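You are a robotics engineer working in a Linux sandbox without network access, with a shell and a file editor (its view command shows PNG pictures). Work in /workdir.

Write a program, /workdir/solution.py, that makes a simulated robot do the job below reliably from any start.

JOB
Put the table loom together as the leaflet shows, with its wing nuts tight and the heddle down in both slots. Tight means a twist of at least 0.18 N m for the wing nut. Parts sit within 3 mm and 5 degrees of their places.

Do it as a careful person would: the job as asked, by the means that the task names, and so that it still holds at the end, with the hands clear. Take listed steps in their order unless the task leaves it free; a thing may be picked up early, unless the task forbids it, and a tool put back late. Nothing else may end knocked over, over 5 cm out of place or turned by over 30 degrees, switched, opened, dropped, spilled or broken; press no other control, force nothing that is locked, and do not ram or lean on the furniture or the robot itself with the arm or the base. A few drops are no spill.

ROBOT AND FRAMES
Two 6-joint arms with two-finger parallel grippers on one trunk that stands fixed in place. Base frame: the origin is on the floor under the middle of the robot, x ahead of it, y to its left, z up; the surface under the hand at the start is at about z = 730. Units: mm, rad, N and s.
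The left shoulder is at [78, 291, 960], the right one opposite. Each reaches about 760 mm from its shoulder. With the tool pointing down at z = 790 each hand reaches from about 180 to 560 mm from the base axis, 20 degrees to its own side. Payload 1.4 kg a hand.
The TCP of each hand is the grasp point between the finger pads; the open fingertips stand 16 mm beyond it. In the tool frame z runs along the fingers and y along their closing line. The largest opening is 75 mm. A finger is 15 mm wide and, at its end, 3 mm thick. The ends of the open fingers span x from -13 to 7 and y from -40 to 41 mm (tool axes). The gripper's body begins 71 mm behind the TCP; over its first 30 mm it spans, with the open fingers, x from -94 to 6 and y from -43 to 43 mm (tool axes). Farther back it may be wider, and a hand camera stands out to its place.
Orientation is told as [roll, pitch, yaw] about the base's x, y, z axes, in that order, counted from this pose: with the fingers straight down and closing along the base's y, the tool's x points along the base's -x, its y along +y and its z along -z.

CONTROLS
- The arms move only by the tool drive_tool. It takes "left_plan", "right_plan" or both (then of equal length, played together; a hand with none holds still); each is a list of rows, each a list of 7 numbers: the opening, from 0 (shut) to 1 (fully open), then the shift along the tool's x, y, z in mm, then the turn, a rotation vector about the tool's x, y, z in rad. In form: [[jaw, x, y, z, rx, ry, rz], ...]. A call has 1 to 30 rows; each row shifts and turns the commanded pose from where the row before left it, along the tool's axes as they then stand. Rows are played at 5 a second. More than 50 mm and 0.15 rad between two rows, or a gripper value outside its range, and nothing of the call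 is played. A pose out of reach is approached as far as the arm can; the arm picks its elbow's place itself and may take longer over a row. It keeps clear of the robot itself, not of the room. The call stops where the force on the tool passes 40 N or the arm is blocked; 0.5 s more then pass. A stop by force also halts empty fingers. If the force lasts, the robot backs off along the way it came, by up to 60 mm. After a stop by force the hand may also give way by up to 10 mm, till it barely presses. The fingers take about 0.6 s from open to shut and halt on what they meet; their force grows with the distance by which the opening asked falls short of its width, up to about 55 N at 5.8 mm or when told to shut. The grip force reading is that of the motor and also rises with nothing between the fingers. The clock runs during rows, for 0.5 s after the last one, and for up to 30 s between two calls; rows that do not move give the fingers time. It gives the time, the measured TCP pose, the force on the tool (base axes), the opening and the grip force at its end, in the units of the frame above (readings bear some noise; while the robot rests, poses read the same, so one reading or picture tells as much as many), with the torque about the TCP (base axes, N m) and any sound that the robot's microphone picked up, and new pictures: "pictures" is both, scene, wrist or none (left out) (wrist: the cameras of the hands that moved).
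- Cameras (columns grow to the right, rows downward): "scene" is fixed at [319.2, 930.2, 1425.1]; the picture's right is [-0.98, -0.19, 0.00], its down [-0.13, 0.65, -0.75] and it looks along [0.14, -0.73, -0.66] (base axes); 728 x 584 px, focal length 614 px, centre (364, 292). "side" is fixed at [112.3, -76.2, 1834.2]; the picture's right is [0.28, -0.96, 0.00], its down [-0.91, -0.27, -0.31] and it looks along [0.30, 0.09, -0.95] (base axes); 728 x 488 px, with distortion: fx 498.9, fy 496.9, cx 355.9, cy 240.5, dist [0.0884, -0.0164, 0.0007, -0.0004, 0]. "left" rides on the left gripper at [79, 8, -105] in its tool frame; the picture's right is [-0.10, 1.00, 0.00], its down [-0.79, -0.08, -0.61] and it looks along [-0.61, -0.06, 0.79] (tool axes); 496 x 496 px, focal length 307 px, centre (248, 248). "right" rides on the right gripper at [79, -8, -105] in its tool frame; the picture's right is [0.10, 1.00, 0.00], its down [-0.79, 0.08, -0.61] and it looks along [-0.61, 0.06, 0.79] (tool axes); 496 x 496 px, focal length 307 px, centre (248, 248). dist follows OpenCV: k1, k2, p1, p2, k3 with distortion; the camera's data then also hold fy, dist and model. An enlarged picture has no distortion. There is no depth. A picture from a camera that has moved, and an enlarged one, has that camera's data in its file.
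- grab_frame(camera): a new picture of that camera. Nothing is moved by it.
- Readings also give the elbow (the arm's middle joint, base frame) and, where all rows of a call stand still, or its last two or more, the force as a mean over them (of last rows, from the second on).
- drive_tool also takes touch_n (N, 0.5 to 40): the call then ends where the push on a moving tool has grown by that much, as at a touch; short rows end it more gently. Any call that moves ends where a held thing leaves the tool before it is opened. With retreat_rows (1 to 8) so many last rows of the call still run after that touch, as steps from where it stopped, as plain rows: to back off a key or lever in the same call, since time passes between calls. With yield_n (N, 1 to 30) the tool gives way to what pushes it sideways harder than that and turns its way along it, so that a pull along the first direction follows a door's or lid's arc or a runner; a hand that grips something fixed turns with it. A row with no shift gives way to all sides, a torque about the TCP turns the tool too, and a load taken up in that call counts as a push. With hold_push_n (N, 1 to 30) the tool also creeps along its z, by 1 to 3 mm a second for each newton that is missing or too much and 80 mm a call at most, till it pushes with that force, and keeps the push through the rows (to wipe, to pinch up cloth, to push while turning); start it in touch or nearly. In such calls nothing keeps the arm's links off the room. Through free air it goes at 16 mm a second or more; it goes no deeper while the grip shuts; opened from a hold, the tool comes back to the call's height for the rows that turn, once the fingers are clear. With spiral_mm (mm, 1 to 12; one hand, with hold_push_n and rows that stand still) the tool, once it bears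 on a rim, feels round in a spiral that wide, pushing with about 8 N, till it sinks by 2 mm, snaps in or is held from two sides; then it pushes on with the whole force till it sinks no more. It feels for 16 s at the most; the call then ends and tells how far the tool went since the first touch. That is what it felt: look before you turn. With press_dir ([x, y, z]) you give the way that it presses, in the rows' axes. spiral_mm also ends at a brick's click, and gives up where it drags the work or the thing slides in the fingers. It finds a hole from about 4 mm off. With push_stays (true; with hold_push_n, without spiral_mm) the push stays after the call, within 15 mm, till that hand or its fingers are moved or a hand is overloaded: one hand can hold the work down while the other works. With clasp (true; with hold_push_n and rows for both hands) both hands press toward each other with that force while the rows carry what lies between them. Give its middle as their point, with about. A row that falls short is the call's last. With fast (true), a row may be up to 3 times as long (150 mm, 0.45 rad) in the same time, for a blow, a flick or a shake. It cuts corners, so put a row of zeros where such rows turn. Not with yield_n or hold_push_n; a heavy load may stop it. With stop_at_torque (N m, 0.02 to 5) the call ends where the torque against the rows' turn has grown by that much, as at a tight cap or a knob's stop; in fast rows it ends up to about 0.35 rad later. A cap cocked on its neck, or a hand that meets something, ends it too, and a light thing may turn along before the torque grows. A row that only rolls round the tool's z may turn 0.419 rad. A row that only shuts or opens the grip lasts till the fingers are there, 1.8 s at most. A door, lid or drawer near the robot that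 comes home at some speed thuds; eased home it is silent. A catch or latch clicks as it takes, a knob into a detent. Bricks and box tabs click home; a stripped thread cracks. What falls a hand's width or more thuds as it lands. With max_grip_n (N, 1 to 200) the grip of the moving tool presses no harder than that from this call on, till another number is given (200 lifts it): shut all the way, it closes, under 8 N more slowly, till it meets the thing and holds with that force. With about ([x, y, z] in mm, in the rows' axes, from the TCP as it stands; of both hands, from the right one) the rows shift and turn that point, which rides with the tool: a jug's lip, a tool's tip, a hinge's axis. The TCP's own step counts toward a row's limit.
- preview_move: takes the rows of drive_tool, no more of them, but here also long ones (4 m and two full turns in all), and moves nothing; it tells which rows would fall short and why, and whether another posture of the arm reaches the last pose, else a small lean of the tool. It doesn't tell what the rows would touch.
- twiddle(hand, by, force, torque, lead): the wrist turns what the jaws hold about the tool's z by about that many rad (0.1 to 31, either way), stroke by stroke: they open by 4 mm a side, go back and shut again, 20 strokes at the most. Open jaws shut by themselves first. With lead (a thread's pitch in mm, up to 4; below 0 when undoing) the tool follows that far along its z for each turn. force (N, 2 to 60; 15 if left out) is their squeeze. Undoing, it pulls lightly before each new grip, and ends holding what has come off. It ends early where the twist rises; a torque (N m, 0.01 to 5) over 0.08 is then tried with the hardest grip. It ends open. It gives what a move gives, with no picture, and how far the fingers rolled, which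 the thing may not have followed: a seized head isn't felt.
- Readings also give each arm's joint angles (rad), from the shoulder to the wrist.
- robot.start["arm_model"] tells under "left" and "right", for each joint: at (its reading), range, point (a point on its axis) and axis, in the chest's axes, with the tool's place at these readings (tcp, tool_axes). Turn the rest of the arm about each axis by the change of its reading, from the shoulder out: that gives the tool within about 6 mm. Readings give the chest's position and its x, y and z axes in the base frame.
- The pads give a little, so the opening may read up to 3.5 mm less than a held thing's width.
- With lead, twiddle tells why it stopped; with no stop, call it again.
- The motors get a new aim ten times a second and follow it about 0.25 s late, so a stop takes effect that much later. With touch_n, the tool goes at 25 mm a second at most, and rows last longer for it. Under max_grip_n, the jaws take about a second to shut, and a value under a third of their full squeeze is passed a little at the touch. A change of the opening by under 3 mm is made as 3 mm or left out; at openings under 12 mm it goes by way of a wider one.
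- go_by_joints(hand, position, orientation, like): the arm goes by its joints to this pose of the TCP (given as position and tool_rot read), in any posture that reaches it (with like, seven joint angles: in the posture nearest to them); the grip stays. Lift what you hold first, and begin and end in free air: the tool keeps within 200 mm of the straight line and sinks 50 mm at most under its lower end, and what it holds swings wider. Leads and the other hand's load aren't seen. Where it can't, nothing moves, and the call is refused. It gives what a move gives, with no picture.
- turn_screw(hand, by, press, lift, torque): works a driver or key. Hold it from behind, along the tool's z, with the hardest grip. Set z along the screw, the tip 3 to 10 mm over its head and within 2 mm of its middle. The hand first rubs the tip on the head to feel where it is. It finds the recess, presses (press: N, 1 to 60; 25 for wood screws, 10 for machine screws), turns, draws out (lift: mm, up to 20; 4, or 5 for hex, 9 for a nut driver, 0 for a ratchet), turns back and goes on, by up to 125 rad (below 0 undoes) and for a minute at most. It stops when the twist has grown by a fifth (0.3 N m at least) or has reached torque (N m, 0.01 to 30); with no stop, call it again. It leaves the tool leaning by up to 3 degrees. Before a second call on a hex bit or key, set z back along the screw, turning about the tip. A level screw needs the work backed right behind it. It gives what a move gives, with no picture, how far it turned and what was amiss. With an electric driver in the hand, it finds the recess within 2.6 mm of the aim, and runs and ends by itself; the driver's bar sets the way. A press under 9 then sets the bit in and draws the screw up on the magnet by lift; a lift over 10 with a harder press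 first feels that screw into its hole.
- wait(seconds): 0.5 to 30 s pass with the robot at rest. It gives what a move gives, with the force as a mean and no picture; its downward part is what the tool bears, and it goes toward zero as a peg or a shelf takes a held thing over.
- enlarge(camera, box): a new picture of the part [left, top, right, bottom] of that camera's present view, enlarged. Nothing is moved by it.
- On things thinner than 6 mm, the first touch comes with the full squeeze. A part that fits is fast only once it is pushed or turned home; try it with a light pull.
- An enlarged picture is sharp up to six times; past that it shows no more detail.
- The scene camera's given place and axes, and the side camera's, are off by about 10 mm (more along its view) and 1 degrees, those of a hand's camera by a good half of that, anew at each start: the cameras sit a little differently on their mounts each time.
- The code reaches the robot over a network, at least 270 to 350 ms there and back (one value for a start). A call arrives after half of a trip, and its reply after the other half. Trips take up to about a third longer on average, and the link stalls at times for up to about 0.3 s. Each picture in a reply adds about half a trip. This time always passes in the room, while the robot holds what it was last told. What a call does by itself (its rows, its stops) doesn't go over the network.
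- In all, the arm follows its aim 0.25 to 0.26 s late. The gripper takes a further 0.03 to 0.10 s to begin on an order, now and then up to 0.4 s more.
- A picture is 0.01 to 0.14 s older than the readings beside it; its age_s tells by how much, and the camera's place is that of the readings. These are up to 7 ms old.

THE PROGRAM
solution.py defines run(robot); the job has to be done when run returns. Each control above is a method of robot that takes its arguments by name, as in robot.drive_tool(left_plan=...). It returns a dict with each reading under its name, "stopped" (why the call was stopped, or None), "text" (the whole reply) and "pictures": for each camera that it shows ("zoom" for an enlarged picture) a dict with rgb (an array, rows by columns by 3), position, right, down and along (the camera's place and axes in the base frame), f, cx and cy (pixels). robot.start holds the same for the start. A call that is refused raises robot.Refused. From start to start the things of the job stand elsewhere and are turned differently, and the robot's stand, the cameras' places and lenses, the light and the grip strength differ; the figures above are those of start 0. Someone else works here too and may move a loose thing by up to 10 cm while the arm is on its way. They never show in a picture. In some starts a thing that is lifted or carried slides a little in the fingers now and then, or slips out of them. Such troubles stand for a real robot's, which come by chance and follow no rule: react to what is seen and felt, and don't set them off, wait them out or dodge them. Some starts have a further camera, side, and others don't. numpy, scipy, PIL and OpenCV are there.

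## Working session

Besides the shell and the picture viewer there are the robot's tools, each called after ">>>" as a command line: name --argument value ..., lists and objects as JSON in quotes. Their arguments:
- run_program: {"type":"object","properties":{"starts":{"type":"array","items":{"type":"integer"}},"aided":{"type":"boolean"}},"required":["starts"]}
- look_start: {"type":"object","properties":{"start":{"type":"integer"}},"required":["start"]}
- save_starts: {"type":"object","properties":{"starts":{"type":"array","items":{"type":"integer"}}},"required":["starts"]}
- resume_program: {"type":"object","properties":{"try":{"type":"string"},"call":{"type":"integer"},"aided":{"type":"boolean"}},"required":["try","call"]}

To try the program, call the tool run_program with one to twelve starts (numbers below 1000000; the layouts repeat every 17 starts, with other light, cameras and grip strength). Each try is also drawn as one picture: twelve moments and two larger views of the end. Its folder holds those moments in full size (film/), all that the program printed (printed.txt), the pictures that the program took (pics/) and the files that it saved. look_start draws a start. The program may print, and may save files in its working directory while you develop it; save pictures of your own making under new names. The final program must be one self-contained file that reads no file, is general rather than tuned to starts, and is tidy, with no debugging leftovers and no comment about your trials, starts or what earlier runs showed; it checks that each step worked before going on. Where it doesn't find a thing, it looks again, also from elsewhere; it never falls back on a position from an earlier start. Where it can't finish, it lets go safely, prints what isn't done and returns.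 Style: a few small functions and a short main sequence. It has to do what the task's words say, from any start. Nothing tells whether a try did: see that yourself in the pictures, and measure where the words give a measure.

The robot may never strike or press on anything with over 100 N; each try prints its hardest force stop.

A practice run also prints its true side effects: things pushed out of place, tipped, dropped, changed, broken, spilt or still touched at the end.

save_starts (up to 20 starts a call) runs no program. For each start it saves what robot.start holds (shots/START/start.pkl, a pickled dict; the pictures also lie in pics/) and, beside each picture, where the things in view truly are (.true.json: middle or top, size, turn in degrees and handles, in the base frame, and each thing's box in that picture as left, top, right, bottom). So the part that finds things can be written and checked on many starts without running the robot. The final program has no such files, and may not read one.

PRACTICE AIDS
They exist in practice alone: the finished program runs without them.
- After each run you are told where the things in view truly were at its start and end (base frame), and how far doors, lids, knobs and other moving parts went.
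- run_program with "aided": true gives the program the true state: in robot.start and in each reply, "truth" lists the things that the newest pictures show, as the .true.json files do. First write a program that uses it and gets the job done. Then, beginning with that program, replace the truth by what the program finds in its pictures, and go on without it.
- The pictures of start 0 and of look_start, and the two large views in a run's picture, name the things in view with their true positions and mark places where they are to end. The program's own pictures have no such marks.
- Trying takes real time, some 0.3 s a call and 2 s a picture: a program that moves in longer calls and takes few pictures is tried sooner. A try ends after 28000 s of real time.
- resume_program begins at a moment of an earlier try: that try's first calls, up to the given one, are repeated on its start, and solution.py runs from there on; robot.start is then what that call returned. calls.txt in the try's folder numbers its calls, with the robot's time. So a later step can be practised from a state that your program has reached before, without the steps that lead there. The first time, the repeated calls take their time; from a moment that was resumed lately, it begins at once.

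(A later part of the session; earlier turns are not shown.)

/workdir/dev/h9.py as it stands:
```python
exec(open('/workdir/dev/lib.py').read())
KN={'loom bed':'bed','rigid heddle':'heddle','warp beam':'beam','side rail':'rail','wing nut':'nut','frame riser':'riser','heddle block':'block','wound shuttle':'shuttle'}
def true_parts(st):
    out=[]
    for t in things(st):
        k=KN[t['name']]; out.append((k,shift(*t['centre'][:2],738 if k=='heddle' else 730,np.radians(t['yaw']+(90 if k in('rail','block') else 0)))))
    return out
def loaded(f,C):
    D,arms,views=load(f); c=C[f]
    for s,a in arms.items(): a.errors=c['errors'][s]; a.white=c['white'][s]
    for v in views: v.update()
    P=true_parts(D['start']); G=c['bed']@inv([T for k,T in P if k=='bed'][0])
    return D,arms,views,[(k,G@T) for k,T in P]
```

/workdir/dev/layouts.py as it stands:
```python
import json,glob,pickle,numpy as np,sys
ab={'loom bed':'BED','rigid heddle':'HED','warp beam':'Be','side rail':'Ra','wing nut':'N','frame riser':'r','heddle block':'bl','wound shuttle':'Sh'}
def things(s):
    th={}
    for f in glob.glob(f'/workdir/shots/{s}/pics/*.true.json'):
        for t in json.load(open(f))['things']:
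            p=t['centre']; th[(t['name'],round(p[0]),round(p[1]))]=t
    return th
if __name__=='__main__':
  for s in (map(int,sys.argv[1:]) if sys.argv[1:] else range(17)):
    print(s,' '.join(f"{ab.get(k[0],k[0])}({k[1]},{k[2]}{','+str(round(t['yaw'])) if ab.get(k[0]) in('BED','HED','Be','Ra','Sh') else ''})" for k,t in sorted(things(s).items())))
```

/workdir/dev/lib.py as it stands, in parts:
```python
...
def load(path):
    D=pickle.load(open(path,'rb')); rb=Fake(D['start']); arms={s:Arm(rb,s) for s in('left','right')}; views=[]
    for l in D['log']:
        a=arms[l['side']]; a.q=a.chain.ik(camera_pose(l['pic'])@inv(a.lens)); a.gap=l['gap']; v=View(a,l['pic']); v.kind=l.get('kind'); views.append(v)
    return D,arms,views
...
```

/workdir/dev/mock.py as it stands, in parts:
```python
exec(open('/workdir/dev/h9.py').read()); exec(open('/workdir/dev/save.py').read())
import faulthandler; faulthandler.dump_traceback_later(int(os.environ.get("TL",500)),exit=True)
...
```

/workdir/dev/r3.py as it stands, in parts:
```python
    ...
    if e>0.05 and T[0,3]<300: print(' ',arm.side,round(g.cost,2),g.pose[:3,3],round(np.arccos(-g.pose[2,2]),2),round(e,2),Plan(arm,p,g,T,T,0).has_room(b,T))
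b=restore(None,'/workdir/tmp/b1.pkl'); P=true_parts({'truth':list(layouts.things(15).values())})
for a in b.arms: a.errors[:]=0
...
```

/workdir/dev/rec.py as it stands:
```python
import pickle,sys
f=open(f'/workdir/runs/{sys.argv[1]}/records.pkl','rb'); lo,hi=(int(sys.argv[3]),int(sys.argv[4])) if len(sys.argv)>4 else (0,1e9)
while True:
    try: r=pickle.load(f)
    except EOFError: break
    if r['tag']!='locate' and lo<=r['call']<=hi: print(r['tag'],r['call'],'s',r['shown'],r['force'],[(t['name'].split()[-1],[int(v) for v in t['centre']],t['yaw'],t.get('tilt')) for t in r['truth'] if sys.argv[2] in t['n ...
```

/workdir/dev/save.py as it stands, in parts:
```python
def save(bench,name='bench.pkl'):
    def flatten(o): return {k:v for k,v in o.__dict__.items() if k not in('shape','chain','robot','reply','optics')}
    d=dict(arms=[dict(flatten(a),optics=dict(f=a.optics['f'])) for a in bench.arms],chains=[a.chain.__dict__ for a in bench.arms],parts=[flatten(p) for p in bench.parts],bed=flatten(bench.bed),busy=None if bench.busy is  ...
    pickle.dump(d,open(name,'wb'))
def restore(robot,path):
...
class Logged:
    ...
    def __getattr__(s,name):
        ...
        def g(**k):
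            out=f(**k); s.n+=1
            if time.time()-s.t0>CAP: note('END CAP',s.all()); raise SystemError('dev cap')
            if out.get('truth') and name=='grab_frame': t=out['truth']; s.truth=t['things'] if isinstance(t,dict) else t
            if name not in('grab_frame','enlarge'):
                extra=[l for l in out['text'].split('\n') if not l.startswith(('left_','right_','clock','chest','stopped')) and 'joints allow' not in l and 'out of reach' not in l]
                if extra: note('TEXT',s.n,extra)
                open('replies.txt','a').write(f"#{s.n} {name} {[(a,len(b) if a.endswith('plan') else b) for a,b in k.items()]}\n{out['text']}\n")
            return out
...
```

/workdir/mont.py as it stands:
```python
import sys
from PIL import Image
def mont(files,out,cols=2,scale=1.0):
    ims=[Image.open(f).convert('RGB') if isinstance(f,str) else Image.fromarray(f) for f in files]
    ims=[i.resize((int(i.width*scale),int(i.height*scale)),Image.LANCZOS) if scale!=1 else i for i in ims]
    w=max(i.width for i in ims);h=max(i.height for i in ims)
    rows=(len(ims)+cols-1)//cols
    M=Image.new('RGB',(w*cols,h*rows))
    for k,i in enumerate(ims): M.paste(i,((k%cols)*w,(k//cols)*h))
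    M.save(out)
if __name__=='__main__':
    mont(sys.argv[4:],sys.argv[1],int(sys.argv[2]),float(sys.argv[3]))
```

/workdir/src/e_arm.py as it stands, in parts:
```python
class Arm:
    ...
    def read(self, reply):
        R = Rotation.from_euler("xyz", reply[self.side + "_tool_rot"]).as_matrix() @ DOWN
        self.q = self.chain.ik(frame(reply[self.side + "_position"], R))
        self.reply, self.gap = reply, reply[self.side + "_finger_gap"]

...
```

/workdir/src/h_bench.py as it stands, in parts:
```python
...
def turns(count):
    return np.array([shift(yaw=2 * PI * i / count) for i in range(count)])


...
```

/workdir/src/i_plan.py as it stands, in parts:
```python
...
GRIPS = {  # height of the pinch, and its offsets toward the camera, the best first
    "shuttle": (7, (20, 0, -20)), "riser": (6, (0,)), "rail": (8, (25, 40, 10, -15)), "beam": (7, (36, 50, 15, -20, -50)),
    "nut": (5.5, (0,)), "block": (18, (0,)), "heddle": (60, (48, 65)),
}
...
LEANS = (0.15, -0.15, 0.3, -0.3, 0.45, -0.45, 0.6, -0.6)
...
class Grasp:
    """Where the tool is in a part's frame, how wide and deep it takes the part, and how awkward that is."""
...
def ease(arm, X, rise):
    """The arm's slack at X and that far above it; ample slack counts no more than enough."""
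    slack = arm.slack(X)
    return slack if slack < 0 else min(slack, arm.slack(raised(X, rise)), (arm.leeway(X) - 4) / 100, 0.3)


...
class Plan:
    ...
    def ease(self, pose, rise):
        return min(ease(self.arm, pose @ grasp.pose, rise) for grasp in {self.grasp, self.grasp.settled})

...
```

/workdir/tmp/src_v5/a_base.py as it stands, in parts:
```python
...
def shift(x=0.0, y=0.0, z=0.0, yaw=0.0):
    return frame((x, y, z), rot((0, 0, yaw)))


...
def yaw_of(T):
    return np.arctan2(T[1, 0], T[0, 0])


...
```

```bash
cd /workdir; pkill top; awk '/^%Cpu/{print}' tmp/top.txt | cut -c1-60 | sed -n '1~3p'; grep python tmp/top.txt | sed -n '20,30p' | cut -c1-100; for s in 1709 1711 1713 1714 1716; do echo == $s; grep -E "TROUBLE|HALT|PLAN|TIGHTEN|RAKE|TOW|TEXT" runs/040_start$s/notes.txt | sed -E 's/ bed\[.*//; s/the commanded pose.*//' | cut -c1-130 > tmp/l$s.txt; done; cat tmp/l1709.txt
```

```text
%Cpu(s):  2.4 us,  4.9 sy,  0.0 ni, 82.9 id,  0.0 wa,  0.0 h
%Cpu(s): 27.0 us,  1.6 sy,  0.0 ni, 70.0 id,  0.0 wa,  0.0 h
%Cpu(s): 15.4 us,  1.5 sy,  0.0 ni, 82.1 id,  0.0 wa,  0.0 h
%Cpu(s): 11.0 us,  1.0 sy,  0.0 ni, 87.1 id,  0.0 wa,  0.0 h
%Cpu(s): 10.4 us,  1.4 sy,  0.0 ni, 87.4 id,  0.0 wa,  0.0 h
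%Cpu(s): 11.2 us,  1.1 sy,  0.0 ni, 85.4 id,  0.0 wa,  0.0 h
%Cpu(s): 11.3 us,  1.2 sy,  0.0 ni, 86.6 id,  0.0 wa,  0.0 h
%Cpu(s):  2.3 us,  0.4 sy,  0.0 ni, 97.1 id,  0.0 wa,  0.0 h
%Cpu(s):  1.5 us,  0.5 sy,  0.0 ni, 97.8 id,  0.0 wa,  0.0 h
28435 agent     20   0   19068  15400   8716 S   0.3   0.4   0:00.79 python3.13
28425 agent     20   0   19332  15636   8748 S   0.3   0.4   0:00.76 python3.13
28441 agent     20   0   19320  15704   8768 S   0.3   0.4   0:00.75 python3.13
28449 agent     20   0   19172  15488   8716 S   0.2   0.4   0:00.68 python3.13
28440 agent     20   0  666172 278968  61640 S  23.6   6.8   1:07.80 python3.13
28452 agent     20   0  612368 226120  61740 S   8.5   5.5   1:06.97 python3.13
28444 agent     20   0  671408 284052  61752 S   8.1   7.0   0:47.07 python3.13
28428 agent     20   0  636852 249424  61760 S   7.6   6.1   0:44.23 python3.13
28424 agent     20   0  671208 283648  61576 S   5.4   7.0   0:45.95 python3.13
  439 root      20   0   41288  23836   4736 S   0.8   0.6   5:16.30 python3.13
28449 agent     20   0   19172  15532   8716 S   0.5   0.4   0:01.23 python3.13
== 1709
== 1711
== 1713
== 1714
== 1716
TOW (105, 85) [-20.   0.   0.] left [1.5707963267948966, 0] 0.3 call 52
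TOW (-105, 85) [-20.24   0.46   0.  ] left [1.5707963267948966, 0.2] 0.3 call 65
PLAN shuttle right [636. -32.] [ 340. -260.  730.] 2.25 1.36 call 78 t 1523.96
TROUBLE the shuttle is not where it should be call 86
PLAN shuttle right [637. -31.] [ 320. -260.  730.] 2.47 1.62 call 121 t 1601.76
PLAN shuttle left [ 317. -260.] [471. 130. 750.] 0.9 -0.41 call 137 t 1629.83
PLAN riser right [ 418. -313.] [385. -11. 750.] 0.0 -1.5 call 159 t 1665.31
HALT stopped in row 9 (right hand): the force on the tool changed by as much as was asked; 
PLAN riser left [ 384. -121.] [487. 241. 750.] 0.0 -0.99 call 195 t 1722.56
PLAN riser right [ 459. -204.] [325. 193. 750.] 0.68 -0.77 call 227 t 1771.73
PLAN riser right [ 722. -123.] [340. -80. 730.] 1.32 -0.14 call 251 t 1819.21
PLAN riser left [345. -76.] [544.  42. 750.] 0.68 -0.75 call 271 t 1851.24
PLAN rail left [474. 442.] [405. 214. 764.] 0.0 -1.47 call 300 t 1899.58
PLAN rail left [473. 523.] [467.  17. 764.] 0.22 -1.04 call 322 t 1939.12
HALT stopped in row 8 (left hand): the force on the tool changed by as much as was asked; 
HALT stopped in row 6 (left hand): the force on the tool changed by as much as was asked; 
HALT stopped in row 6 (left hand): the force on the tool changed by as much as was asked; 
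PLAN beam left [477. 333.] [354.  90. 782.] 0.0 -1.47 call 347 t 1985.0
PLAN beam left [551. 393.] [517. 138. 782.] 0.22 -1.23 call 369 t 2038.42
PLAN nut right [ 475. -101.] [385. -11. 804.] 0.0 -1.5 call 395 t 2113.4
TIGHTEN right 0 0.0 0.3 call 417
PLAN nut left [ 311. -135.] [485. 244. 804.] 0.22 -1.08 call 473 t 2369.08
TIGHTEN left 0 0.0 0.3 call 502
PLAN nut right [ 475. -347.] [324. 195. 804.] 0.68 -0.73 call 556 t 2565.97
TIGHTEN left 0 0.0 0.3 call 577
HALT stopped in row 17 (left hand): the torque grew by the amount asked; 
PLAN nut right [ 499. -194.] [548.  44. 804.] 0.9 -0.6 call 631 t 2734.91
TIGHTEN left 0.2 0.2 0.18 call 652
HALT stopped in row 18 (left hand): the held thing left the tool; 
HALT stopped in row 10 (left hand): the held thing left the tool; 
HALT stopped in row 14 (left hand): the held thing left the tool; 
HALT stopped in row 17 (left hand): the held thing left the tool; 
HALT stopped in row 18 (left hand): the held thing left the tool; 
HALT stopped in row 11 (left hand): the torque grew by the amount asked; 
PLAN block right [ 534. -133.] [466.  18. 782.] 0.45 -1.03 call 750 t 2993.11
PLAN block left [ 369. -175.] [407. 218. 782.] 0.68 -0.66 call 781 t 3049.81
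PLAN heddle left [669. 201.] [438. 119. 760.] 2.47 1.34 call 809 t 3108.59
TEXT 820 ['stops so far: 1']
HALT stopped in row 14 (left hand): the arm was blocked; 
TEXT 822 ['stops so far: 1']
TROUBLE the heddle does not go on call 822
TEXT 823 ['stops so far: 1']
TEXT 825 ['stops so far: 2']
HALT stopped in row 5 (left hand): the arm was blocked; 
TEXT 826 ['stops so far: 2']
TEXT 827 ['stops so far: 2']
HALT None ["left hand out of reach, approached as far as the arm can: row 1 (row 1: the arm can't take that pose from this posture
TEXT 828 ['stops so far: 2']
TEXT 830 ['stops so far: 2']
TEXT 831 ['stops so far: 2']
TEXT 832 ['stops so far: 2']
TEXT 833 ['stops so far: 2']
TEXT 835 ['stops so far: 2']
TEXT 837 ['stops so far: 2']
TEXT 839 ['stops so far: 2']
TEXT 841 ['stops so far: 2']
TEXT 843 ['stops so far: 2']
TEXT 845 ['stops so far: 2']
TEXT 846 ['stops so far: 2']
TEXT 848 ['stops so far: 2']
TEXT 850 ['stops so far: 2']
TEXT 852 ['stops so far: 2']
TEXT 854 ['stops so far: 2']
TEXT 856 ['stops so far: 2']
TEXT 858 ['stops so far: 2']
TEXT 860 ['stops so far: 2']
TEXT 862 ['stops so far: 2']
PLAN heddle left [573. 312.] [433. 119. 760.] 0.0 -0.93 call 863 t 3197.82
TEXT 864 ['stops so far: 2']
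TEXT 865 ['stops so far: 2']
TEXT 866 ['stops so far: 2']
TEXT 867 ['stops so far: 2']
TROUBLE the heddle is not where it should be call 868
TEXT 869 ['stops so far: 2']
TEXT 870 ['stops so far: 2']
TEXT 871 ['stops so far: 2']
TEXT 872 ['stops so far: 2']
TEXT 874 ['stops so far: 2']
TEXT 876 ['stops so far: 2']
TEXT 878 ['stops so far: 2']
TEXT 880 ['stops so far: 2']
TEXT 882 ['stops so far: 2']
TEXT 884 ['stops so far: 2']
TEXT 885 ['stops so far: 2']
TEXT 886 ['stops so far: 2']
TEXT 888 ['stops so far: 2']
TEXT 890 ['stops so far: 2']
TEXT 892 ['stops so far: 2']
TEXT 894 ['stops so far: 2']
TEXT 896 ['stops so far: 2']
TEXT 898 ['stops so far: 2']
TEXT 900 ['stops so far: 2']
TEXT 902 ['stops so far: 2']
PLAN heddle left [245. 450.] [433. 119. 760.] 0.0 -1.13 call 903 t 3245.19
TEXT 904 ['stops so far: 2']
TEXT 905 ['stops so far: 2']
TEXT 906 ['stops so far: 2']
TROUBLE the heddle is not where it should be call 907
TEXT 908 ['stops so far: 2']
TEXT 909 ['stops so far: 2']
```

```bash
cd /workdir; sed -i "s/if extra: note('TEXT',s.n,extra)/extra=[l for l in extra if not l.startswith('stops so far')]\n                if extra: note('TEXT',s.n,extra)/" dev/save.py; awk '/PLAN heddle/{f=1} f' runs/040_start1709/notes.txt | grep -v "^TEXT" | head -40 | cut -c1-210; python dev/rec.py 040_start1709 heddle 805 870 | cut -c1-200
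```

```text
PLAN heddle left [669. 201.] [438. 119. 760.] 2.47 1.34 call 809 t 3108.59
inspect heddle [ 2.71 -5.34 -2.27] 0.34 0.66 0
  show 165
inspect heddle [-1.    1.9  -0.15] -0.04 0.65 0
  show 166
at grasp [0.39 1.64 2.65] [2.86 0.69 3.73] F [0.2, -0.3, 2.5]
gripped 7.6 10.19
lifted 7.6
   end -1.0 [0.02 0.03 0.03 0.35 0.57 0.25 0.58 0.05 0.09 0.01 0.02 0.02] [3.25]
   held 0.24 [ 3.94 -0.92 -4.45  0.16 -0.15  0.27] 7.1
   bed 0.61 [-0.86  9.93 -1.37  1.05  0.02 -0.25]
  show 167
HALT stopped in row 14 (left hand): the arm was blocked; the commanded pose is now the measured one []
   end -1.0 [0.01 0.02 0.08 0.51 0.56 0.44 0.6  0.04 0.05 0.02 0.02 0.01] [3.25]
   held 0.26 [ 3.71  0.07 -4.34 -0.06 -0.14 -0.15] 6.9
   bed 0.69 [-2.73 -5.12 -1.51  0.5   0.52  0.02]
  show 168
stroke heddle 70 [ 8.58 65.69 93.89 17.24 -2.07  0.78] [90.17 97.61] F [0.6, -0.2, 0.1] err None
TROUBLE the heddle does not go on call 822 bed[438, 116, 770] 107/0; riser[489, 241, 757] 101/0; riser[550, 40, 757] 83/0; riser[387, -9, 757] -52/0; riser[326, 193, 757] 85/0; rail[408, 217, 780] -73/0; rail[4
   end -1.0 [0.01 0.01 0.08 0.29 0.6  0.09 0.76 0.22 0.14 0.06 0.01 0.07] [0.25]
   held 0.3 [ 1.23 -0.91 -3.16 -0.05 -0.14 -0.06] 7.3
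HALT stopped in row 5 (left hand): the arm was blocked; the commanded pose is now the measured one []
down [-10.17 -88.91 102.48  -5.36  -6.42   3.18] F [5.3, 0.5, 5.2]
HALT None ["left hand out of reach, approached as far as the arm can: row 1 (row 1: the arm can't take that pose from this posture; short by 0.0 mm and 0.052 rad)"]
inspect heddle [-7.04 -3.11  0.17] 2.66 0.03 0
  show 169
   bed 0.66 [ 0.04 -0.01 -0.41  0.46 -0.43  0.01]
found heddle [573. 312. 738.] 0.36
spare heddle [ 258. -299.  738.] 0.22
PLAN heddle left [573. 312.] [433. 119. 760.] 0.0 -0.93 call 863 t 3197.82
inspect heddle [7.07 0.64 4.87] 0.71 0.12 0
  show 170
TROUBLE the heddle is not where it should be call 868 bed[438, 116, 770] 107/0; riser[489, 241, 757] 101/0; riser[550, 40, 757] 83/0; riser[387, -9, 757] -52/0; riser[326, 193, 757] 85/0; rail[408, 217, 780] -7
   bed 0.66 [ 0.04 -0.01 -0.49  0.45 -0.44  0.02]
found heddle [245. 450. 738.] 0.28
spare heddle [ 243. -423.  738.] 0.26
spare heddle [ 244. -306.  738.] 0.22
PLAN heddle left [245. 450.] [433. 119. 760.] 0.0 -1.13 call 903 t 3245.19
inspect heddle [ 5.7   1.18 -0.38] -0.06 0.17 0
  show 171
misfit 809 s 164 [1.5, 0.0, -2.1] [('bed', [439, 117, 770], 107.0, 0), ('block', [408, 218, 803], 108.0, 0), ('block', [470, 16, 803], -73.0, 0), ('heddle', [673, 199, 772], -74.0, 0)]
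inspect 811 s 164 [-8.4, 0.4, -1.4] [('bed', [439, 117, 770], 107.0, 0), ('block', [408, 218, 803], 108.0, 0), ('block', [470, 16, 803], -73.0, 0), ('heddle', [673, 199, 772], -74.0, 0)]
inspect 814 s 165 [0.2, -0.3, 2.5] [('bed', [439, 117, 770], 107.0, 0), ('block', [408, 218, 803], 108.0, 0), ('block', [470, 16, 803], -73.0, 0), ('heddle', [673, 199, 772], -74.0, 0)]
measure 819 s 167 [9.6, 1.5, 0.2] [('bed', [439, 117, 770], 107.0, 0), ('block', [408, 218, 803], 108.0, 0), ('block', [470, 16, 803], -73.0, 0), ('heddle', [505, 179, 869], -47.0, 62)]
measure 821 s 168 [0.6, -0.2, 0.1] [('bed', [438, 116, 770], 107.0, 0), ('block', [408, 217, 803], 107.0, 0), ('block', [469, 16, 803], -73.0, 0), ('heddle', [508, 175, 856], -45.0, 62)]
inspect 829 s 168 [3.0, 0.7, 0.6] [('bed', [438, 116, 770], 107.0, 0), ('block', [408, 217, 803], 107.0, 0), ('block', [469, 16, 803], -73.0, 0), ('heddle', [598, 311, 734], -100.0, 90)]
inspect 868 s 169 [3.1, 0.4, 1.7] [('bed', [438, 116, 770], 107.0, 0), ('block', [408, 217, 803], 107.0, 0), ('block', [469, 16, 803], -73.0, 0), ('heddle', [598, 311, 734], -100.0, 90)]
```

```bash
cd /workdir; grep -v TEXT tmp/l1711.txt | cut -c1-110;  awk '/PLAN heddle/{f=1} f' runs/040_start1711/notes.txt | grep -v "^TEXT" | head -40 | cut -c1-210; python dev/rec.py 040_start1711 heddle 1040 1100 | cut -c1-200
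```

```text
PLAN shuttle right [ 643. -258.] [495. -19. 750.] 0.68 -0.75 call 53 t 1479.17
PLAN riser right [ 443. -293.] [ 362. -114.  750.] 0.0 -1.49 call 74 t 1518.03
PLAN riser right [ 362. -430.] [ 533. -125.  750.] 0.0 -1.12 call 99 t 1557.8
PLAN riser right [ 479. -217.] [376.  93. 750.] 0.0 -1.13 call 128 t 1604.7
PLAN riser left [ 344. -229.] [545.  88. 750.] 0.9 -0.58 call 157 t 1651.29
TROUBLE the riser does not go on call 234
PLAN riser left [ 348. -235.] [545.  85. 750.] 0.9 -0.46 call 277 t 1868.58
TROUBLE the riser does not go on call 351
PLAN riser left [ 347. -240.] [545.  85. 750.] 0.9 -0.41 call 395 t 2068.56
PLAN rail left [411. 298.] [461.  83. 764.] 0.0 -1.48 call 426 t 2122.23
PLAN rail left [643. 315.] [ 449. -125.  764.] 0.9 -0.5 call 446 t 2157.77
PLAN beam left [475. 219.] [369. -16. 782.] 0.0 -1.46 call 476 t 2223.48
PLAN beam left [478. 154.] [400. 220. 730.] 0.0 -1.37 call 498 t 2287.31
PLAN beam right [400. 218.] [540. -24. 782.] 0.9 -0.47 call 514 t 2311.04
PLAN nut right [ 304. -306.] [ 362. -116.  804.] 0.0 -1.49 call 543 t 2389.57
TIGHTEN right 0 0.0 0.3 call 562
PLAN nut right [ 385. -279.] [ 533. -123.  804.] 0.0 -1.1 call 617 t 2603.89
TIGHTEN right 0.24 0.0 0.18 call 640
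HALT stopped in row 16 (right hand): the held thing left the tool; 
PLAN nut right [ 394. -230.] [374.  93. 804.] 0.0 -1.13 call 694 t 2783.67
TIGHTEN left 0 0.0 0.3 call 735
PLAN nut right [ 515. -399.] [551.  81. 804.] 0.9 0.06 call 816 t 3018.75
TIGHTEN left 0.2 0.1 0.17 call 838
HALT stopped in row 10 (left hand): the held thing left the tool; 
HALT stopped in row 17 (left hand): the held thing left the tool; 
HALT stopped in row 18 (left hand): the held thing left the tool; 
HALT stopped in row 13 (left hand): the torque grew by the amount asked; 
PLAN block right [ 451. -362.] [ 446. -121.  782.] 0.0 -1.48 call 928 t 3245.88
PLAN block right [ 606. -100.] [340. 180. 730.] 1.62 -0.06 call 954 t 3302.5
TROUBLE the block is not where it should be call 961
PLAN block right [ 605. -100.] [380. 200. 730.] 2.22 0.38 call 997 t 3368.35
PLAN block left [380. 205.] [460.  90. 782.] 0.0 -1.31 call 1026 t 3417.0
PLAN heddle right [662.  36.] [455. -17. 760.] 3.27 2.31 call 1054 t 3475.2
TROUBLE the bed is not where it was call 1079
PLAN heddle right [662.  36.] [455. -17. 760.] 3.27 2.31 call 1054 t 3475.2
inspect heddle [-2.    3.92 -5.26] -0.03 0.68 0
  show 224
inspect heddle [ 1.28  1.69 -0.62] -0.28 0.63 0
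  show 225
at grasp [ 0.33  3.16 -2.76] [0.24 0.58 0.83] F [0.9, -0.1, 2.4]
gripped 7.4 10.19
lifted 7.4
   end -1.0 None []
   held 0.39 [ 0.05  0.4   4.15 -0.76  0.28 -0.39] 7.4
   bed 0.74 [ 0.82  0.29 -2.95 -0.02 -0.16 -0.05]
  show 226
   end -1.0 None []
   held 0.44 [ 0.04  0.61  4.14 -0.89  0.29 -0.59] 7.4
   bed 0.7 [ 1.63  2.18 -3.18  0.26 -0.04  0.4 ]
  show 227
stroke heddle 70 [ 0.23 -0.52 56.56 -0.36 -0.05 -0.2 ] [56.48 56.65] F [0.8, -0.5, 0.9] err [ 4.1  1.7 -5.4  1. ]
   end -1.0 None []
   held 0.07 [ 0.04  0.48  4.15 -0.32  0.28 -0.19] 7.4
   bed 0.64 [-1.47 -0.98 -3.38  0.14  0.16 -0.11]
  show 228
stroke heddle 30 [ 3.14 -1.77 32.2  -0.06 -1.89 -1.  ] [28.95 35.46] F [2.4, -1.5, 5.9] err [ 5.4  1.4 -2.8  0. ]
   end -1.0 None []
   held 0.07 [ 0.04  0.56  4.15 -0.19  0.28 -0.09] 7.4
   bed 0.58 [-1.1  -0.77 -3.52 -0.02  0.13 -0.2 ]
  show 229
stroke heddle 30 [ 1.56  2.29 31.49 -0.12 -1.54  0.86] [28.83 34.14] F [-1.7, -1.0, 5.7] err [ 6.2  0.6 -1.5  2. ]
   end -1.0 None []
   held 0.07 [ 0.04 -0.45  4.15 -0.16  0.28 -0.15] 7.4
   bed 0.51 [-0.82  0.79 -2.93 -0.28  0.31 -0.57]
  show 230
stroke heddle 30 [ 1.92 -2.02 30.34  0.51 -1.87  0.86] [27.1  33.58] F [-0.4, -0.5, 6.9] err [ 8.4 -1.4 -0.7  3. ]
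   end -1.0 None []
   held 0.07 [ 0.05 -0.28  4.15 -0.3   0.29 -0.24] 7.4
   bed 0.6 [ 2.44  0.83 -3.03  0.1   0.12  0.76]
  show 231
stroke heddle 30 [-2.01  0.01 30.11 -0.5  -1.2  -0.48] [28.04 32.19] F [0.2, -1.3, 5.9] err [7.3 0.7 0.1 4. ]
   end -1.0 None []
   held 0.3 [ 0.06  0.68  4.15 -0.12  0.27 -0.03] 7.4
   bed 0.29 [-8.88  1.68 -1.88  0.12  1.04 -0.76]
measure 1045 s 221 [-4.8, 3.1, -0.1] [('bed', [451, -14, 770], 85.0, 0), ('block', [422, 101, 879], -94.0, 1), ('block', [443, -119, 803], 85.0, 0), ('heddle', [659, 39, 772], -94.0, 0)]
measure 1048 s 222 [0.2, -0.7, 0.7] [('bed', [451, -14, 770], 85.0, 0), ('block', [459, 91, 808], -95.0, 1), ('block', [443, -119, 803], 85.0, 0), ('heddle', [659, 39, 772], -94.0, 0)]
misfit 1054 s 223 [1.4, -0.3, -0.6] [('bed', [451, -14, 770], 85.0, 0), ('block', [459, 91, 803], -95.0, 0), ('block', [443, -119, 803], 85.0, 0), ('heddle', [659, 39, 772], -94.0, 0)]
inspect 1059 s 223 [-6.9, -1.1, -0.4] [('bed', [451, -14, 770], 85.0, 0), ('block', [459, 91, 803], -95.0, 0), ('block', [443, -119, 803], 85.0, 0), ('heddle', [659, 39, 772], -94.0, 0)]
inspect 1062 s 224 [0.9, -0.1, 2.4] [('bed', [451, -14, 770], 85.0, 0), ('block', [459, 91, 803], -95.0, 0), ('block', [443, -119, 803], 85.0, 0), ('heddle', [659, 39, 772], -94.0, 0)]
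measure 1067 s 226 [3.8, 0.3, 0.0] [('bed', [451, -14, 770], 85.0, 0), ('block', [459, 91, 803], -95.0, 0), ('block', [443, -119, 803], 85.0, 0), ('heddle', [449, -20, 892], -94.0, 1)]
measure 1069 s 227 [0.8, -0.5, 0.9] [('bed', [451, -14, 770], 85.0, 0), ('block', [459, 91, 803], -95.0, 0), ('block', [443, -119, 803], 85.0, 0), ('heddle', [453, -18, 870], -95.0, 1)]
measure 1071 s 228 [2.4, -1.5, 5.9] [('bed', [451, -14, 770], 85.0, 0), ('block', [459, 91, 803], -95.0, 0), ('block', [443, -118, 804], 85.0, 4), ('heddle', [454, -16, 843], -96.0, 0)]
measure 1073 s 229 [-1.7, -1.0, 5.7] [('bed', [451, -14, 770], 85.0, 0), ('block', [459, 91, 803], -95.0, 0), ('block', [442, -118, 803], 86.0, 2), ('heddle', [449, -18, 841], -94.0, 2)]
measure 1075 s 230 [-0.4, -0.5, 6.9] [('bed', [451, -14, 770], 85.0, 0), ('block', [459, 91, 803], -95.0, 0), ('block', [443, -118, 803], 86.0, 3), ('heddle', [451, -20, 839], -95.0, 3)]
measure 1077 s 231 [0.2, -1.3, 5.9] [('bed', [451, -14, 770], 85.0, 0), ('block', [459, 91, 803], -95.0, 0), ('block', [442, -118, 803], 86.0, 3), ('heddle', [451, -23, 838], -96.0, 4)]
inspect 1086 s 232 [6.6, 0.6, -0.3] [('bed', [451, -14, 770], 85.0, 0), ('block', [459, 90, 803], -95.0, 0), ('block', [442, -119, 803], 86.0, 0), ('heddle', [615, 20, 764], -94.0, 0)]
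```

```bash
cd /workdir; python mont.py tmp/a.png 4 1 runs/040_start1709/show_16[5-8].jpg runs/040_start1711/show_22[5-8].jpg; grep -E "^(HALT|down)" runs/040_start1711/notes.txt | tail -3 | cut -c1-200; tail -12 runs/040_start1711/notes.txt | cut -c1-200
```

```text
HALT stopped in row 13 (left hand): the torque grew by the amount asked; the commanded pose is now the measured one []
down [ 4.97  2.5   3.98  0.35 -1.73  0.41] F [-1.8, -3.1, 3.6]
down [-10.56  52.83 -10.46   0.97  -2.19   0.74] F [-2.7, -2.2, 0.9]
stroke heddle 30 [-2.01  0.01 30.11 -0.5  -1.2  -0.48] [28.04 32.19] F [0.2, -1.3, 5.9] err [7.3 0.7 0.1 4. ]
   end -1.0 None []
   held 0.3 [ 0.06  0.68  4.15 -0.12  0.27 -0.03] 7.4
   bed 0.29 [-8.88  1.68 -1.88  0.12  1.04 -0.76]
  show 232
TROUBLE the bed is not where it was call 1079 bed[451, -14, 770] 85/0; riser[375, 97, 757] 134/0; riser[358, -111, 757] 113/0; riser[545, 83, 757] 100/0; riser[527, -126, 757] -76/0; rail[459, 90, 780
   end -1.0 None []
   held 0.22 [ 0.08  0.75  4.18 -0.42  0.32 -0.27] 7.4
down [-10.56  52.83 -10.46   0.97  -2.19   0.74] F [-2.7, -2.2, 0.9]
inspect heddle [ 5.94  3.3  -2.75] -2.11 0.26 0
  show 233
END bed[451, -14, 770] 85/0; riser[375, 97, 757] 134/0; riser[358, -111, 757] 113/0; riser[545, 83, 757] 100/0; riser[527, -126, 757] -76/0; rail[459, 90, 780] -95/0; rail[443, -119, 780] -95/0; beam[
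```

View /workdir/tmp/a.png

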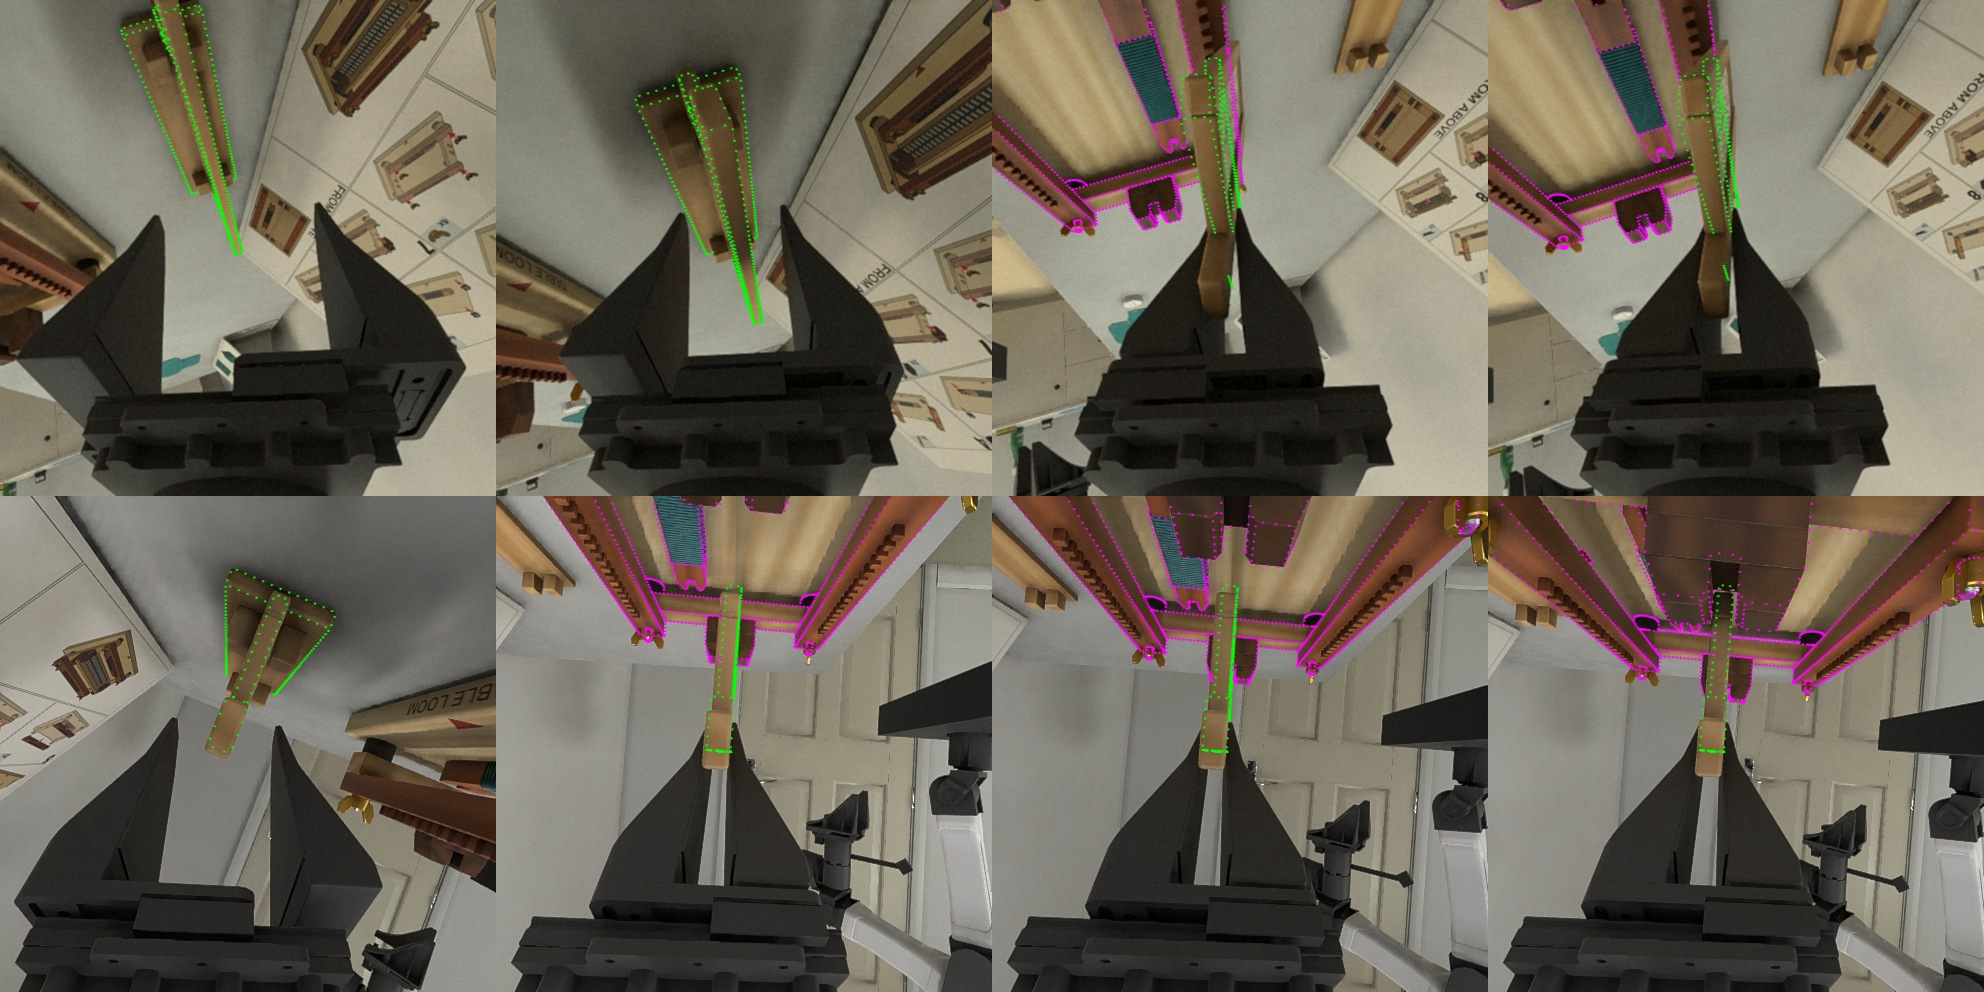

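```bash
cd /workdir; awk '/^#81[2-9] |^#82[0-5] /{f=1} /^#826 /{f=0} f' runs/040_start1709/replies.txt | grep -E "^(#|left_(pos|tool|joint|force)|stopped|left hand)" | cut -c1-200; python - <<'EOF'
import pickle
s=pickle.load(open('/workdir/runs/040_start1709/start.pkl','rb')); print(s['arm_model']['left']['range'])
EOF
ls runs/040_start1709 | grep bench | tr '\n' ' '
```

```text
#812 drive_tool [('left_plan', 14)]
left_position: [654.2, 246.4, 832.4]
left_tool_rot: [0.272, -0.447, -1.367]
left_force: [5.0, 0.1, 0.3]
left_joint angles: [0.061, 1.183, 0.0, 0.609, 0.948, 1.232, -1.175]
#813 drive_tool [('left_plan', 17)]
left_position: [655.4, 248.6, 798.0]
left_tool_rot: [0.269, -0.445, -1.37]
left_force: [0.2, -0.3, 2.5]
left_joint angles: [0.058, 1.213, 0.0, 0.686, 0.846, 1.23, -1.183]
#815 drive_tool [('left_plan', 4), ('max_grip_n', 10)]
left_position: [655.1, 247.9, 794.3]
left_tool_rot: [0.267, -0.447, -1.372]
left_force: [-2.0, -0.7, 1.2]
left_joint angles: [0.058, 1.218, 0.0, 0.691, 0.838, 1.227, -1.183]
#816 drive_tool [('left_plan', 7)]
left_position: [647.6, 249.1, 817.5]
left_tool_rot: [0.237, -0.442, -1.358]
left_force: [0.5, 0.3, -3.1]
left_joint angles: [0.056, 1.194, 0.0, 0.639, 0.942, 1.227, -1.183]
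#817 drive_tool [('left_plan', 3), ('max_grip_n', 200)]
left_position: [647.7, 249.2, 817.7]
left_tool_rot: [0.239, -0.442, -1.358]
left_force: [0.1, -0.4, -2.3]
left_joint angles: [0.056, 1.194, 0.0, 0.639, 0.942, 1.227, -1.183]
#818 drive_tool [('left_plan', 20)]
left_position: [479.5, 178.1, 936.8]
left_tool_rot: [0.203, -0.483, -1.332]
left_force: [9.6, 1.5, 0.2]
left_joint angles: [0.244, 0.349, 0.0, 1.618, 0.752, 1.255, -0.97]
#820 drive_tool [('left_plan', 14)]
left_position: [486.3, 173.4, 925.5]
left_tool_rot: [0.288, -0.483, -1.361]
left_force: [0.6, -0.2, 0.1]
left_joint angles: [0.267, 0.332, 0.0, 1.709, 0.607, 1.302, -0.955]
stopped in row 14 (left hand): the arm was blocked; the commanded pose is now the measured one
#822 drive_tool [('left_plan', 7)]
left_position: [480.4, 173.7, 949.3]
left_tool_rot: [0.248, -0.476, -1.341]
left_force: [-0.5, 0.1, -2.8]
left_joint angles: [0.265, 0.321, 0.0, 1.614, 0.745, 1.293, -0.949]
#823 drive_tool [('left_plan', 19)]
left_position: [560.1, 247.6, 897.2]
left_tool_rot: [-0.117, -0.485, -1.166]
left_force: [-4.7, 3.4, 24.3]
left_joint angles: [0.019, 1.04, 0.0, 0.597, 1.41, 1.082, -1.152]
#825 drive_tool [('left_plan', 26)]
left_position: [567.8, 240.2, 900.1]
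left_tool_rot: [-0.176, -0.547, -1.077]
left_force: [5.3, 0.5, 5.2]
left_joint angles: [0.007, 1.129, 0.0, 0.429, 1.475, 1.009, -1.086]
stopped in row 5 (left hand): the arm was blocked; the commanded pose is now the measured one
[[-2.58309, 3.01942], [-1.53589, 2.05949], [0.0, 0.0], [0.03491, 3.05433], [-1.53589, 1.53589], [0.03491, 3.10669], [-2.05949, 2.05949]]
bench121.pkl bench137.pkl bench159.pkl bench195.pkl bench227.pkl bench251.pkl bench271.pkl bench300.pkl bench322.pkl bench347.pkl bench369.pkl bench395.pkl bench417.pkl bench473.pkl bench502.pkl bench52.pkl bench556.pkl bench577.pkl bench631.pkl bench652.pkl bench750.pkl bench781.pkl bench809.pkl bench863.pkl bench903.pkl 
```

```bash
cd /workdir; cat > dev/hp1.py <<'EOF'
exec(open('/workdir/dev/h9.py').read()); exec(open('/workdir/dev/save.py').read())
import layouts
b=restore(None,'tmp/b1.pkl')
for a in b.arms: a.errors[:]=0; print(a.chain.foot)
for n in range(17):
    P=true_parts({'truth':list(layouts.things(n).values())}); T=[T for k,T in P if k=='heddle'][0]; B=[T for k,T in P if k=='bed'][0]
    out=[]
    for off in (48,65,80):
        GRIPS['heddle']=(60,(off,)); best={}
        for arm,tilt,lean,turn in product(b.arms,(0,.15,.3,.45,-.2),(0,*LEANS),turns(2)):
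            g=Grasp('heddle',off,tilt,0,lean); s=ease(arm,T@turn@g.pose,10)
            if s>0.04:
                s2=max(ease(arm,B@shift(z=30)@t@g.settled.pose,28) for t in turns(2))
                if s2>0.05: best.setdefault(arm.side[0],[]).append((round(g.cost,2),tilt,lean,round(s,2)))
        out.append({k:min(v)[1:] for k,v in best.items()})
    print(n,T[:2,3].round(),round(57.3*yaw_of(T)),'bed',B[:2,3],round(57.3*yaw_of(B)),*[str(o).replace('np.float64','') for o in out])
EOF
python dev/hp1.py
```

```text
[ 60.1 300.  919. ]
[  60.1 -300.   919. ]
0 [634. 206.] -67 bed [427. 194.] -96 {'l': (0.3, 0.15, (0.17))} {'l': (0.45, 0, (0.06))} {'l': (0.45, 0, (0.11))}
1 [557. 154.] -79 bed [339.  69.] -16 {'l': (0, 0, (0.11)), 'r': (0.45, -0.45, (0.09))} {'l': (0, 0, (0.17)), 'r': (0.45, -0.45, (0.16))} {'l': (0, 0, (0.21)), 'r': (0.3, -0.45, (0.08))}
2 [533. 147.] -101 bed [322. 173.] -5 {'l': (0, 0, (0.23)), 'r': (0.45, -0.3, (0.16))} {'l': (0, 0, (0.22)), 'r': (0.45, -0.15, (0.06))} {'l': (0, 0, (0.2)), 'r': (0.45, -0.15, (0.16))}
3 [584.  77.] -84 bed [388.  97.] -99 {'l': (0.45, 0, (0.06)), 'r': (0.3, -0.45, (0.18))} {'l': (0.45, 0, (0.11)), 'r': (0.45, -0.3, (0.09))} {'l': (0.45, 0, (0.14)), 'r': (0.45, -0.3, (0.13))}
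4 [609. 185.] -92 bed [432. 161.] -89 {'l': (0.15, 0.15, (0.09))} {'l': (0, 0.15, (0.06))} {'l': (0, 0.15, (0.08))}
5 [637.  22.] -82 bed [467.   0.] -89 {'l': (0.45, 0.3, (0.12)), 'r': (0.45, -0.45, (0.09))} {'l': (0.45, 0.3, (0.18)), 'r': (0.3, -0.45, (0.05))} {'l': (0.3, 0.3, (0.1)), 'r': (0.3, -0.45, (0.09))}
6 [672.  26.] -110 bed [476.  27.] -89 {'l': (0.15, 0.6, (0.08)), 'r': (0.45, -0.6, (0.18))} {'l': (0, 0.6, (0.04)), 'r': (0.45, -0.45, (0.09))} {'l': (0, 0.6, (0.05)), 'r': (0.45, -0.45, (0.18))}
7 [543.  63.] -89 bed [386.  69.] -92 {'l': (0.15, 0, (0.05)), 'r': (0.45, -0.15, (0.17))} {'l': (0.15, 0, (0.12)), 'r': (0.3, -0.15, (0.07))} {'l': (0.15, 0, (0.16)), 'r': (0.3, -0.15, (0.14))}
8 [539. 127.] -76 bed [346.  69.] -83 {'l': (0, 0, (0.18)), 'r': (0.15, -0.45, (0.06))} {'l': (0, 0, (0.24)), 'r': (0.45, -0.3, (0.09))} {'l': (0, 0, (0.28)), 'r': (0.45, -0.3, (0.13))}
9 [673. 199.] -74 bed [453. 116.] 108 {'l': (0.3, 0.3, (0.08))} {'l': (0.3, 0.3, (0.13))} {'l': (0.15, 0.3, (0.05))}
10 [583. 121.] -91 bed [420. 125.] -90 {'l': (0, -0.15, (0.08)), 'r': (0.45, -0.45, (0.16))} {'l': (0, 0.15, (0.15)), 'r': (0.3, -0.45, (0.06))} {'l': (0, 0.15, (0.18)), 'r': (0.45, -0.3, (0.06))}
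11 [659.  39.] -94 bed [453. -14.] 87 {'l': (0.3, 0.45, (0.06)), 'r': (0.3, -0.6, (0.08))} {'l': (0.3, 0.45, (0.11)), 'r': (0.3, -0.6, (0.16))} {'l': (0.15, 0.45, (0.04)), 'r': (0.45, -0.45, (0.11))}
12 [648. 208.] -88 bed [471. 119.] -94 {'l': (0, 0.3, (0.07))} {'l': (0, 0.3, (0.1))} {'l': (0, 0.3, (0.12))}
13 [689.  73.] -91 bed [522. 100.] -93 {'l': (0.15, 0.6, (0.13))} {'l': (0, 0.6, (0.05))} {'l': (0, 0.6, (0.11))}
14 [653.  46.] -83 bed [470.  25.] -90 {'l': (0.3, 0.45, (0.18)), 'r': (0.3, -0.6, (0.09))} {'l': (0.45, 0.3, (0.1)), 'r': (0.3, -0.6, (0.14))} {'l': (0.45, 0.3, (0.14)), 'r': (0.15, -0.6, (0.07))}
15 [536. 145.] -80 bed [370.  89.] -90 {'l': (0, 0, (0.23)), 'r': (0.3, -0.45, (0.14))} {'l': (0, 0, (0.27)), 'r': (0.45, -0.3, (0.08))} {'l': (0, 0, 0.3), 'r': (0.45, -0.3, (0.14))}
16 [534.  73.] -96 bed [345.  61.] 1 {'l': (0.15, 0, (0.13)), 'r': (0.3, -0.15, (0.06))} {'l': (0, 0, (0.08)), 'r': (0.45, 0, (0.11))} {'l': (0, 0, (0.12)), 'r': (0.45, 0, (0.17))}
```

```bash
cd /workdir; grep -v TEXT tmp/l1713.txt | cut -c1-150;  awk '/PLAN riser/{n++} n>=4' runs/040_start1713/notes.txt | grep -v -E "^TEXT|^  show|^   (bed|held)" | head -70 | cut -c1-180
```

```text
PLAN riser left [376.  72.] [400. 460. 730.] 0.0 -2.39 call 52 t 1490.95
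TROUBLE the riser is not where it should be call 59
PLAN riser left [363. 154.] [400. 460. 730.] 0.0 -2.39 call 93 t 1566.47
PLAN nut left [375. -29.] [380. 520. 730.] 0.0 -2.36 call 119 t 1608.32
TOW (105, -85) [-40.   0.   0.] left [1.5707963267948966, 0.2] 0.3 call 140
TOW (-105, -85) [-40.    0.1   0. ] left [1.5707963267948966, 0] 0.3 call 154
TOW (-105, -85) [-33.34   6.4    0.  ] left [1.5707963267948966, 0] 0.3 call 167
TOW (105, -85) [-33.62   6.58   0.  ] left [1.5707963267948966, 0] 0.3 call 180
PLAN shuttle right [ 648. -223.] [ 380. -140.  730.] 1.8 0.07 call 193 t 1707.5
PLAN shuttle right [ 378. -139.] [422. 102. 750.] 0.45 -0.95 call 211 t 1731.63
PLAN riser right [ 495. -414.] [366.   3. 750.] 0.0 -1.5 call 229 t 1756.17
HALT stopped in row 11 (right hand): the force on the tool changed by as much as was asked; 
PLAN riser left [399. 460.] [379. 212. 750.] 0.0 -1.49 call 258 t 1804.54
PLAN riser right [ 455. -366.] [538. -10. 750.] 0.68 -0.82 call 285 t 1844.95
RAKE riser right 741.38 [ 0.75  0.07 -0.66] call 317
HALT stopped in row 25 (right hand): the held thing left the tool; 
TROUBLE the arm was stopped on its way call 318
TROUBLE the bed is not where it was call 353
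TROUBLE the bed is not where it was call 389
PLAN riser left [399. 460.] [379. 212. 750.] 0.0 -1.49 call 258 t 1804.54
inspect riser [ 0.82 -1.72 -0.16] -8.8 0.7 0.47
inspect riser [-0.66  1.14 -0.35] 4.63 0.6 0.44
at grasp [-0.6   0.2  -0.37] [ 0.06 -0.4   0.41] F [-0.3, 0.4, 1.6]
gripped 22.4 24.0
lifted 22.4
stroke riser 0 [-1.   -2.01 -0.22 -0.13  0.14 -0.52] [-0.22 -0.22] F [0.3, -0.2, 9.1] err [ 0.7 -0.4 -0.2  0. ]
stroke riser 1 [  0.56   0.17 -13.41  -0.07  -0.19   0.24] [-13.41 -13.41] F [1.5, -0.3, 1.3] err [ 0.6 -0.8 -0.4  0. ]
home 0 [ 0.33 -0.12 -0.98 -0.11 -0.24  0.25] F [0.2, -0.4, 5.8] False
misfit riser 0.62 [ 0.09  0.26 -0.17 -0.12 -0.02  0.03] ['riser[376, 211, 757] -30/0']
PLAN riser right [ 455. -366.] [538. -10. 750.] 0.68 -0.82 call 285 t 1844.95
inspect riser [-1.64  0.9   0.66] 3.52 0.74 0.61
inspect riser [ 0.01  0.59 -0.78] 1.11 0.73 0.57
at grasp [-0.48  0.62 -0.5 ] [ 0.27 -0.1   0.2 ] F [0.6, -1.0, 2.5]
gripped 22.4 24.0
lifted 22.4
stroke riser 0 [ 0.46  0.41 -3.03  0.18  0.79 -0.25] [-3.03 -3.03] F [3.1, 1.4, 6.5] err [ 0.7 -0.4 -2.   0. ]
stroke riser 1 [ 8.92 -0.58  1.37 -0.65 -1.35  0.28] [1.37 1.37] F [1.3, 0.8, 4.8] err [-0.2  0.2  0.4  2. ]
stroke riser 2 [-0.43  1.45  0.16 -0.28 -1.8   0.08] [0.16 0.16] F [0.4, 1.8, 4.6] err [ 0.6 -0.   0.2  2. ]
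stroke riser 3 [-1.07  0.27 -5.33 -0.06 -1.1   0.3 ] [-5.33 -5.33] F [0.9, 0.0, 1.3] err [-0.1  0.3  0.7  1. ]
home 0 [ 0.02  0.32 -0.16  0.07 -0.25  0.35] F [-1.3, 0.0, 4.9] False
misfit riser 0.6 [ 0.26 -0.19 -0.01 -0.06  0.13  0.07] ['riser[535, -8, 757] -39/0']
RAKE riser right 741.38 [ 0.75  0.07 -0.66] call 317
HALT stopped in row 25 (right hand): the held thing left the tool; the commanded pose is now the measured one []
TROUBLE the arm was stopped on its way call 318 bed[455, 101, 770] -93/0; riser[364, 1, 757] 74/0; riser[535, -8, 757] -39/0; riser[376, 211, 757] -30/0; riser[794, -228, 737] 78/0
TROUBLE the bed is not where it was call 353 bed[618, -23, 782] -94/7; riser[528, -122, 759] 74/7; riser[696, -134, 780] -41/7; riser[543, 87, 759] -31/7; riser[794, -228, 737] 78/
TROUBLE the bed is not where it was call 389 bed[618, -23, 782] -94/7; riser[528, -122, 759] 74/7; riser[696, -134, 780] -41/7; riser[543, 87, 759] -31/7; riser[794, -228, 737] 78/
END bed[618, -23, 782] -94/7; riser[528, -122, 759] 74/7; riser[696, -134, 780] -41/7; riser[543, 87, 759] -31/7; riser[794, -228, 737] 78/0; rail[518, 391, 746] -87/0; rail[613, 4
```

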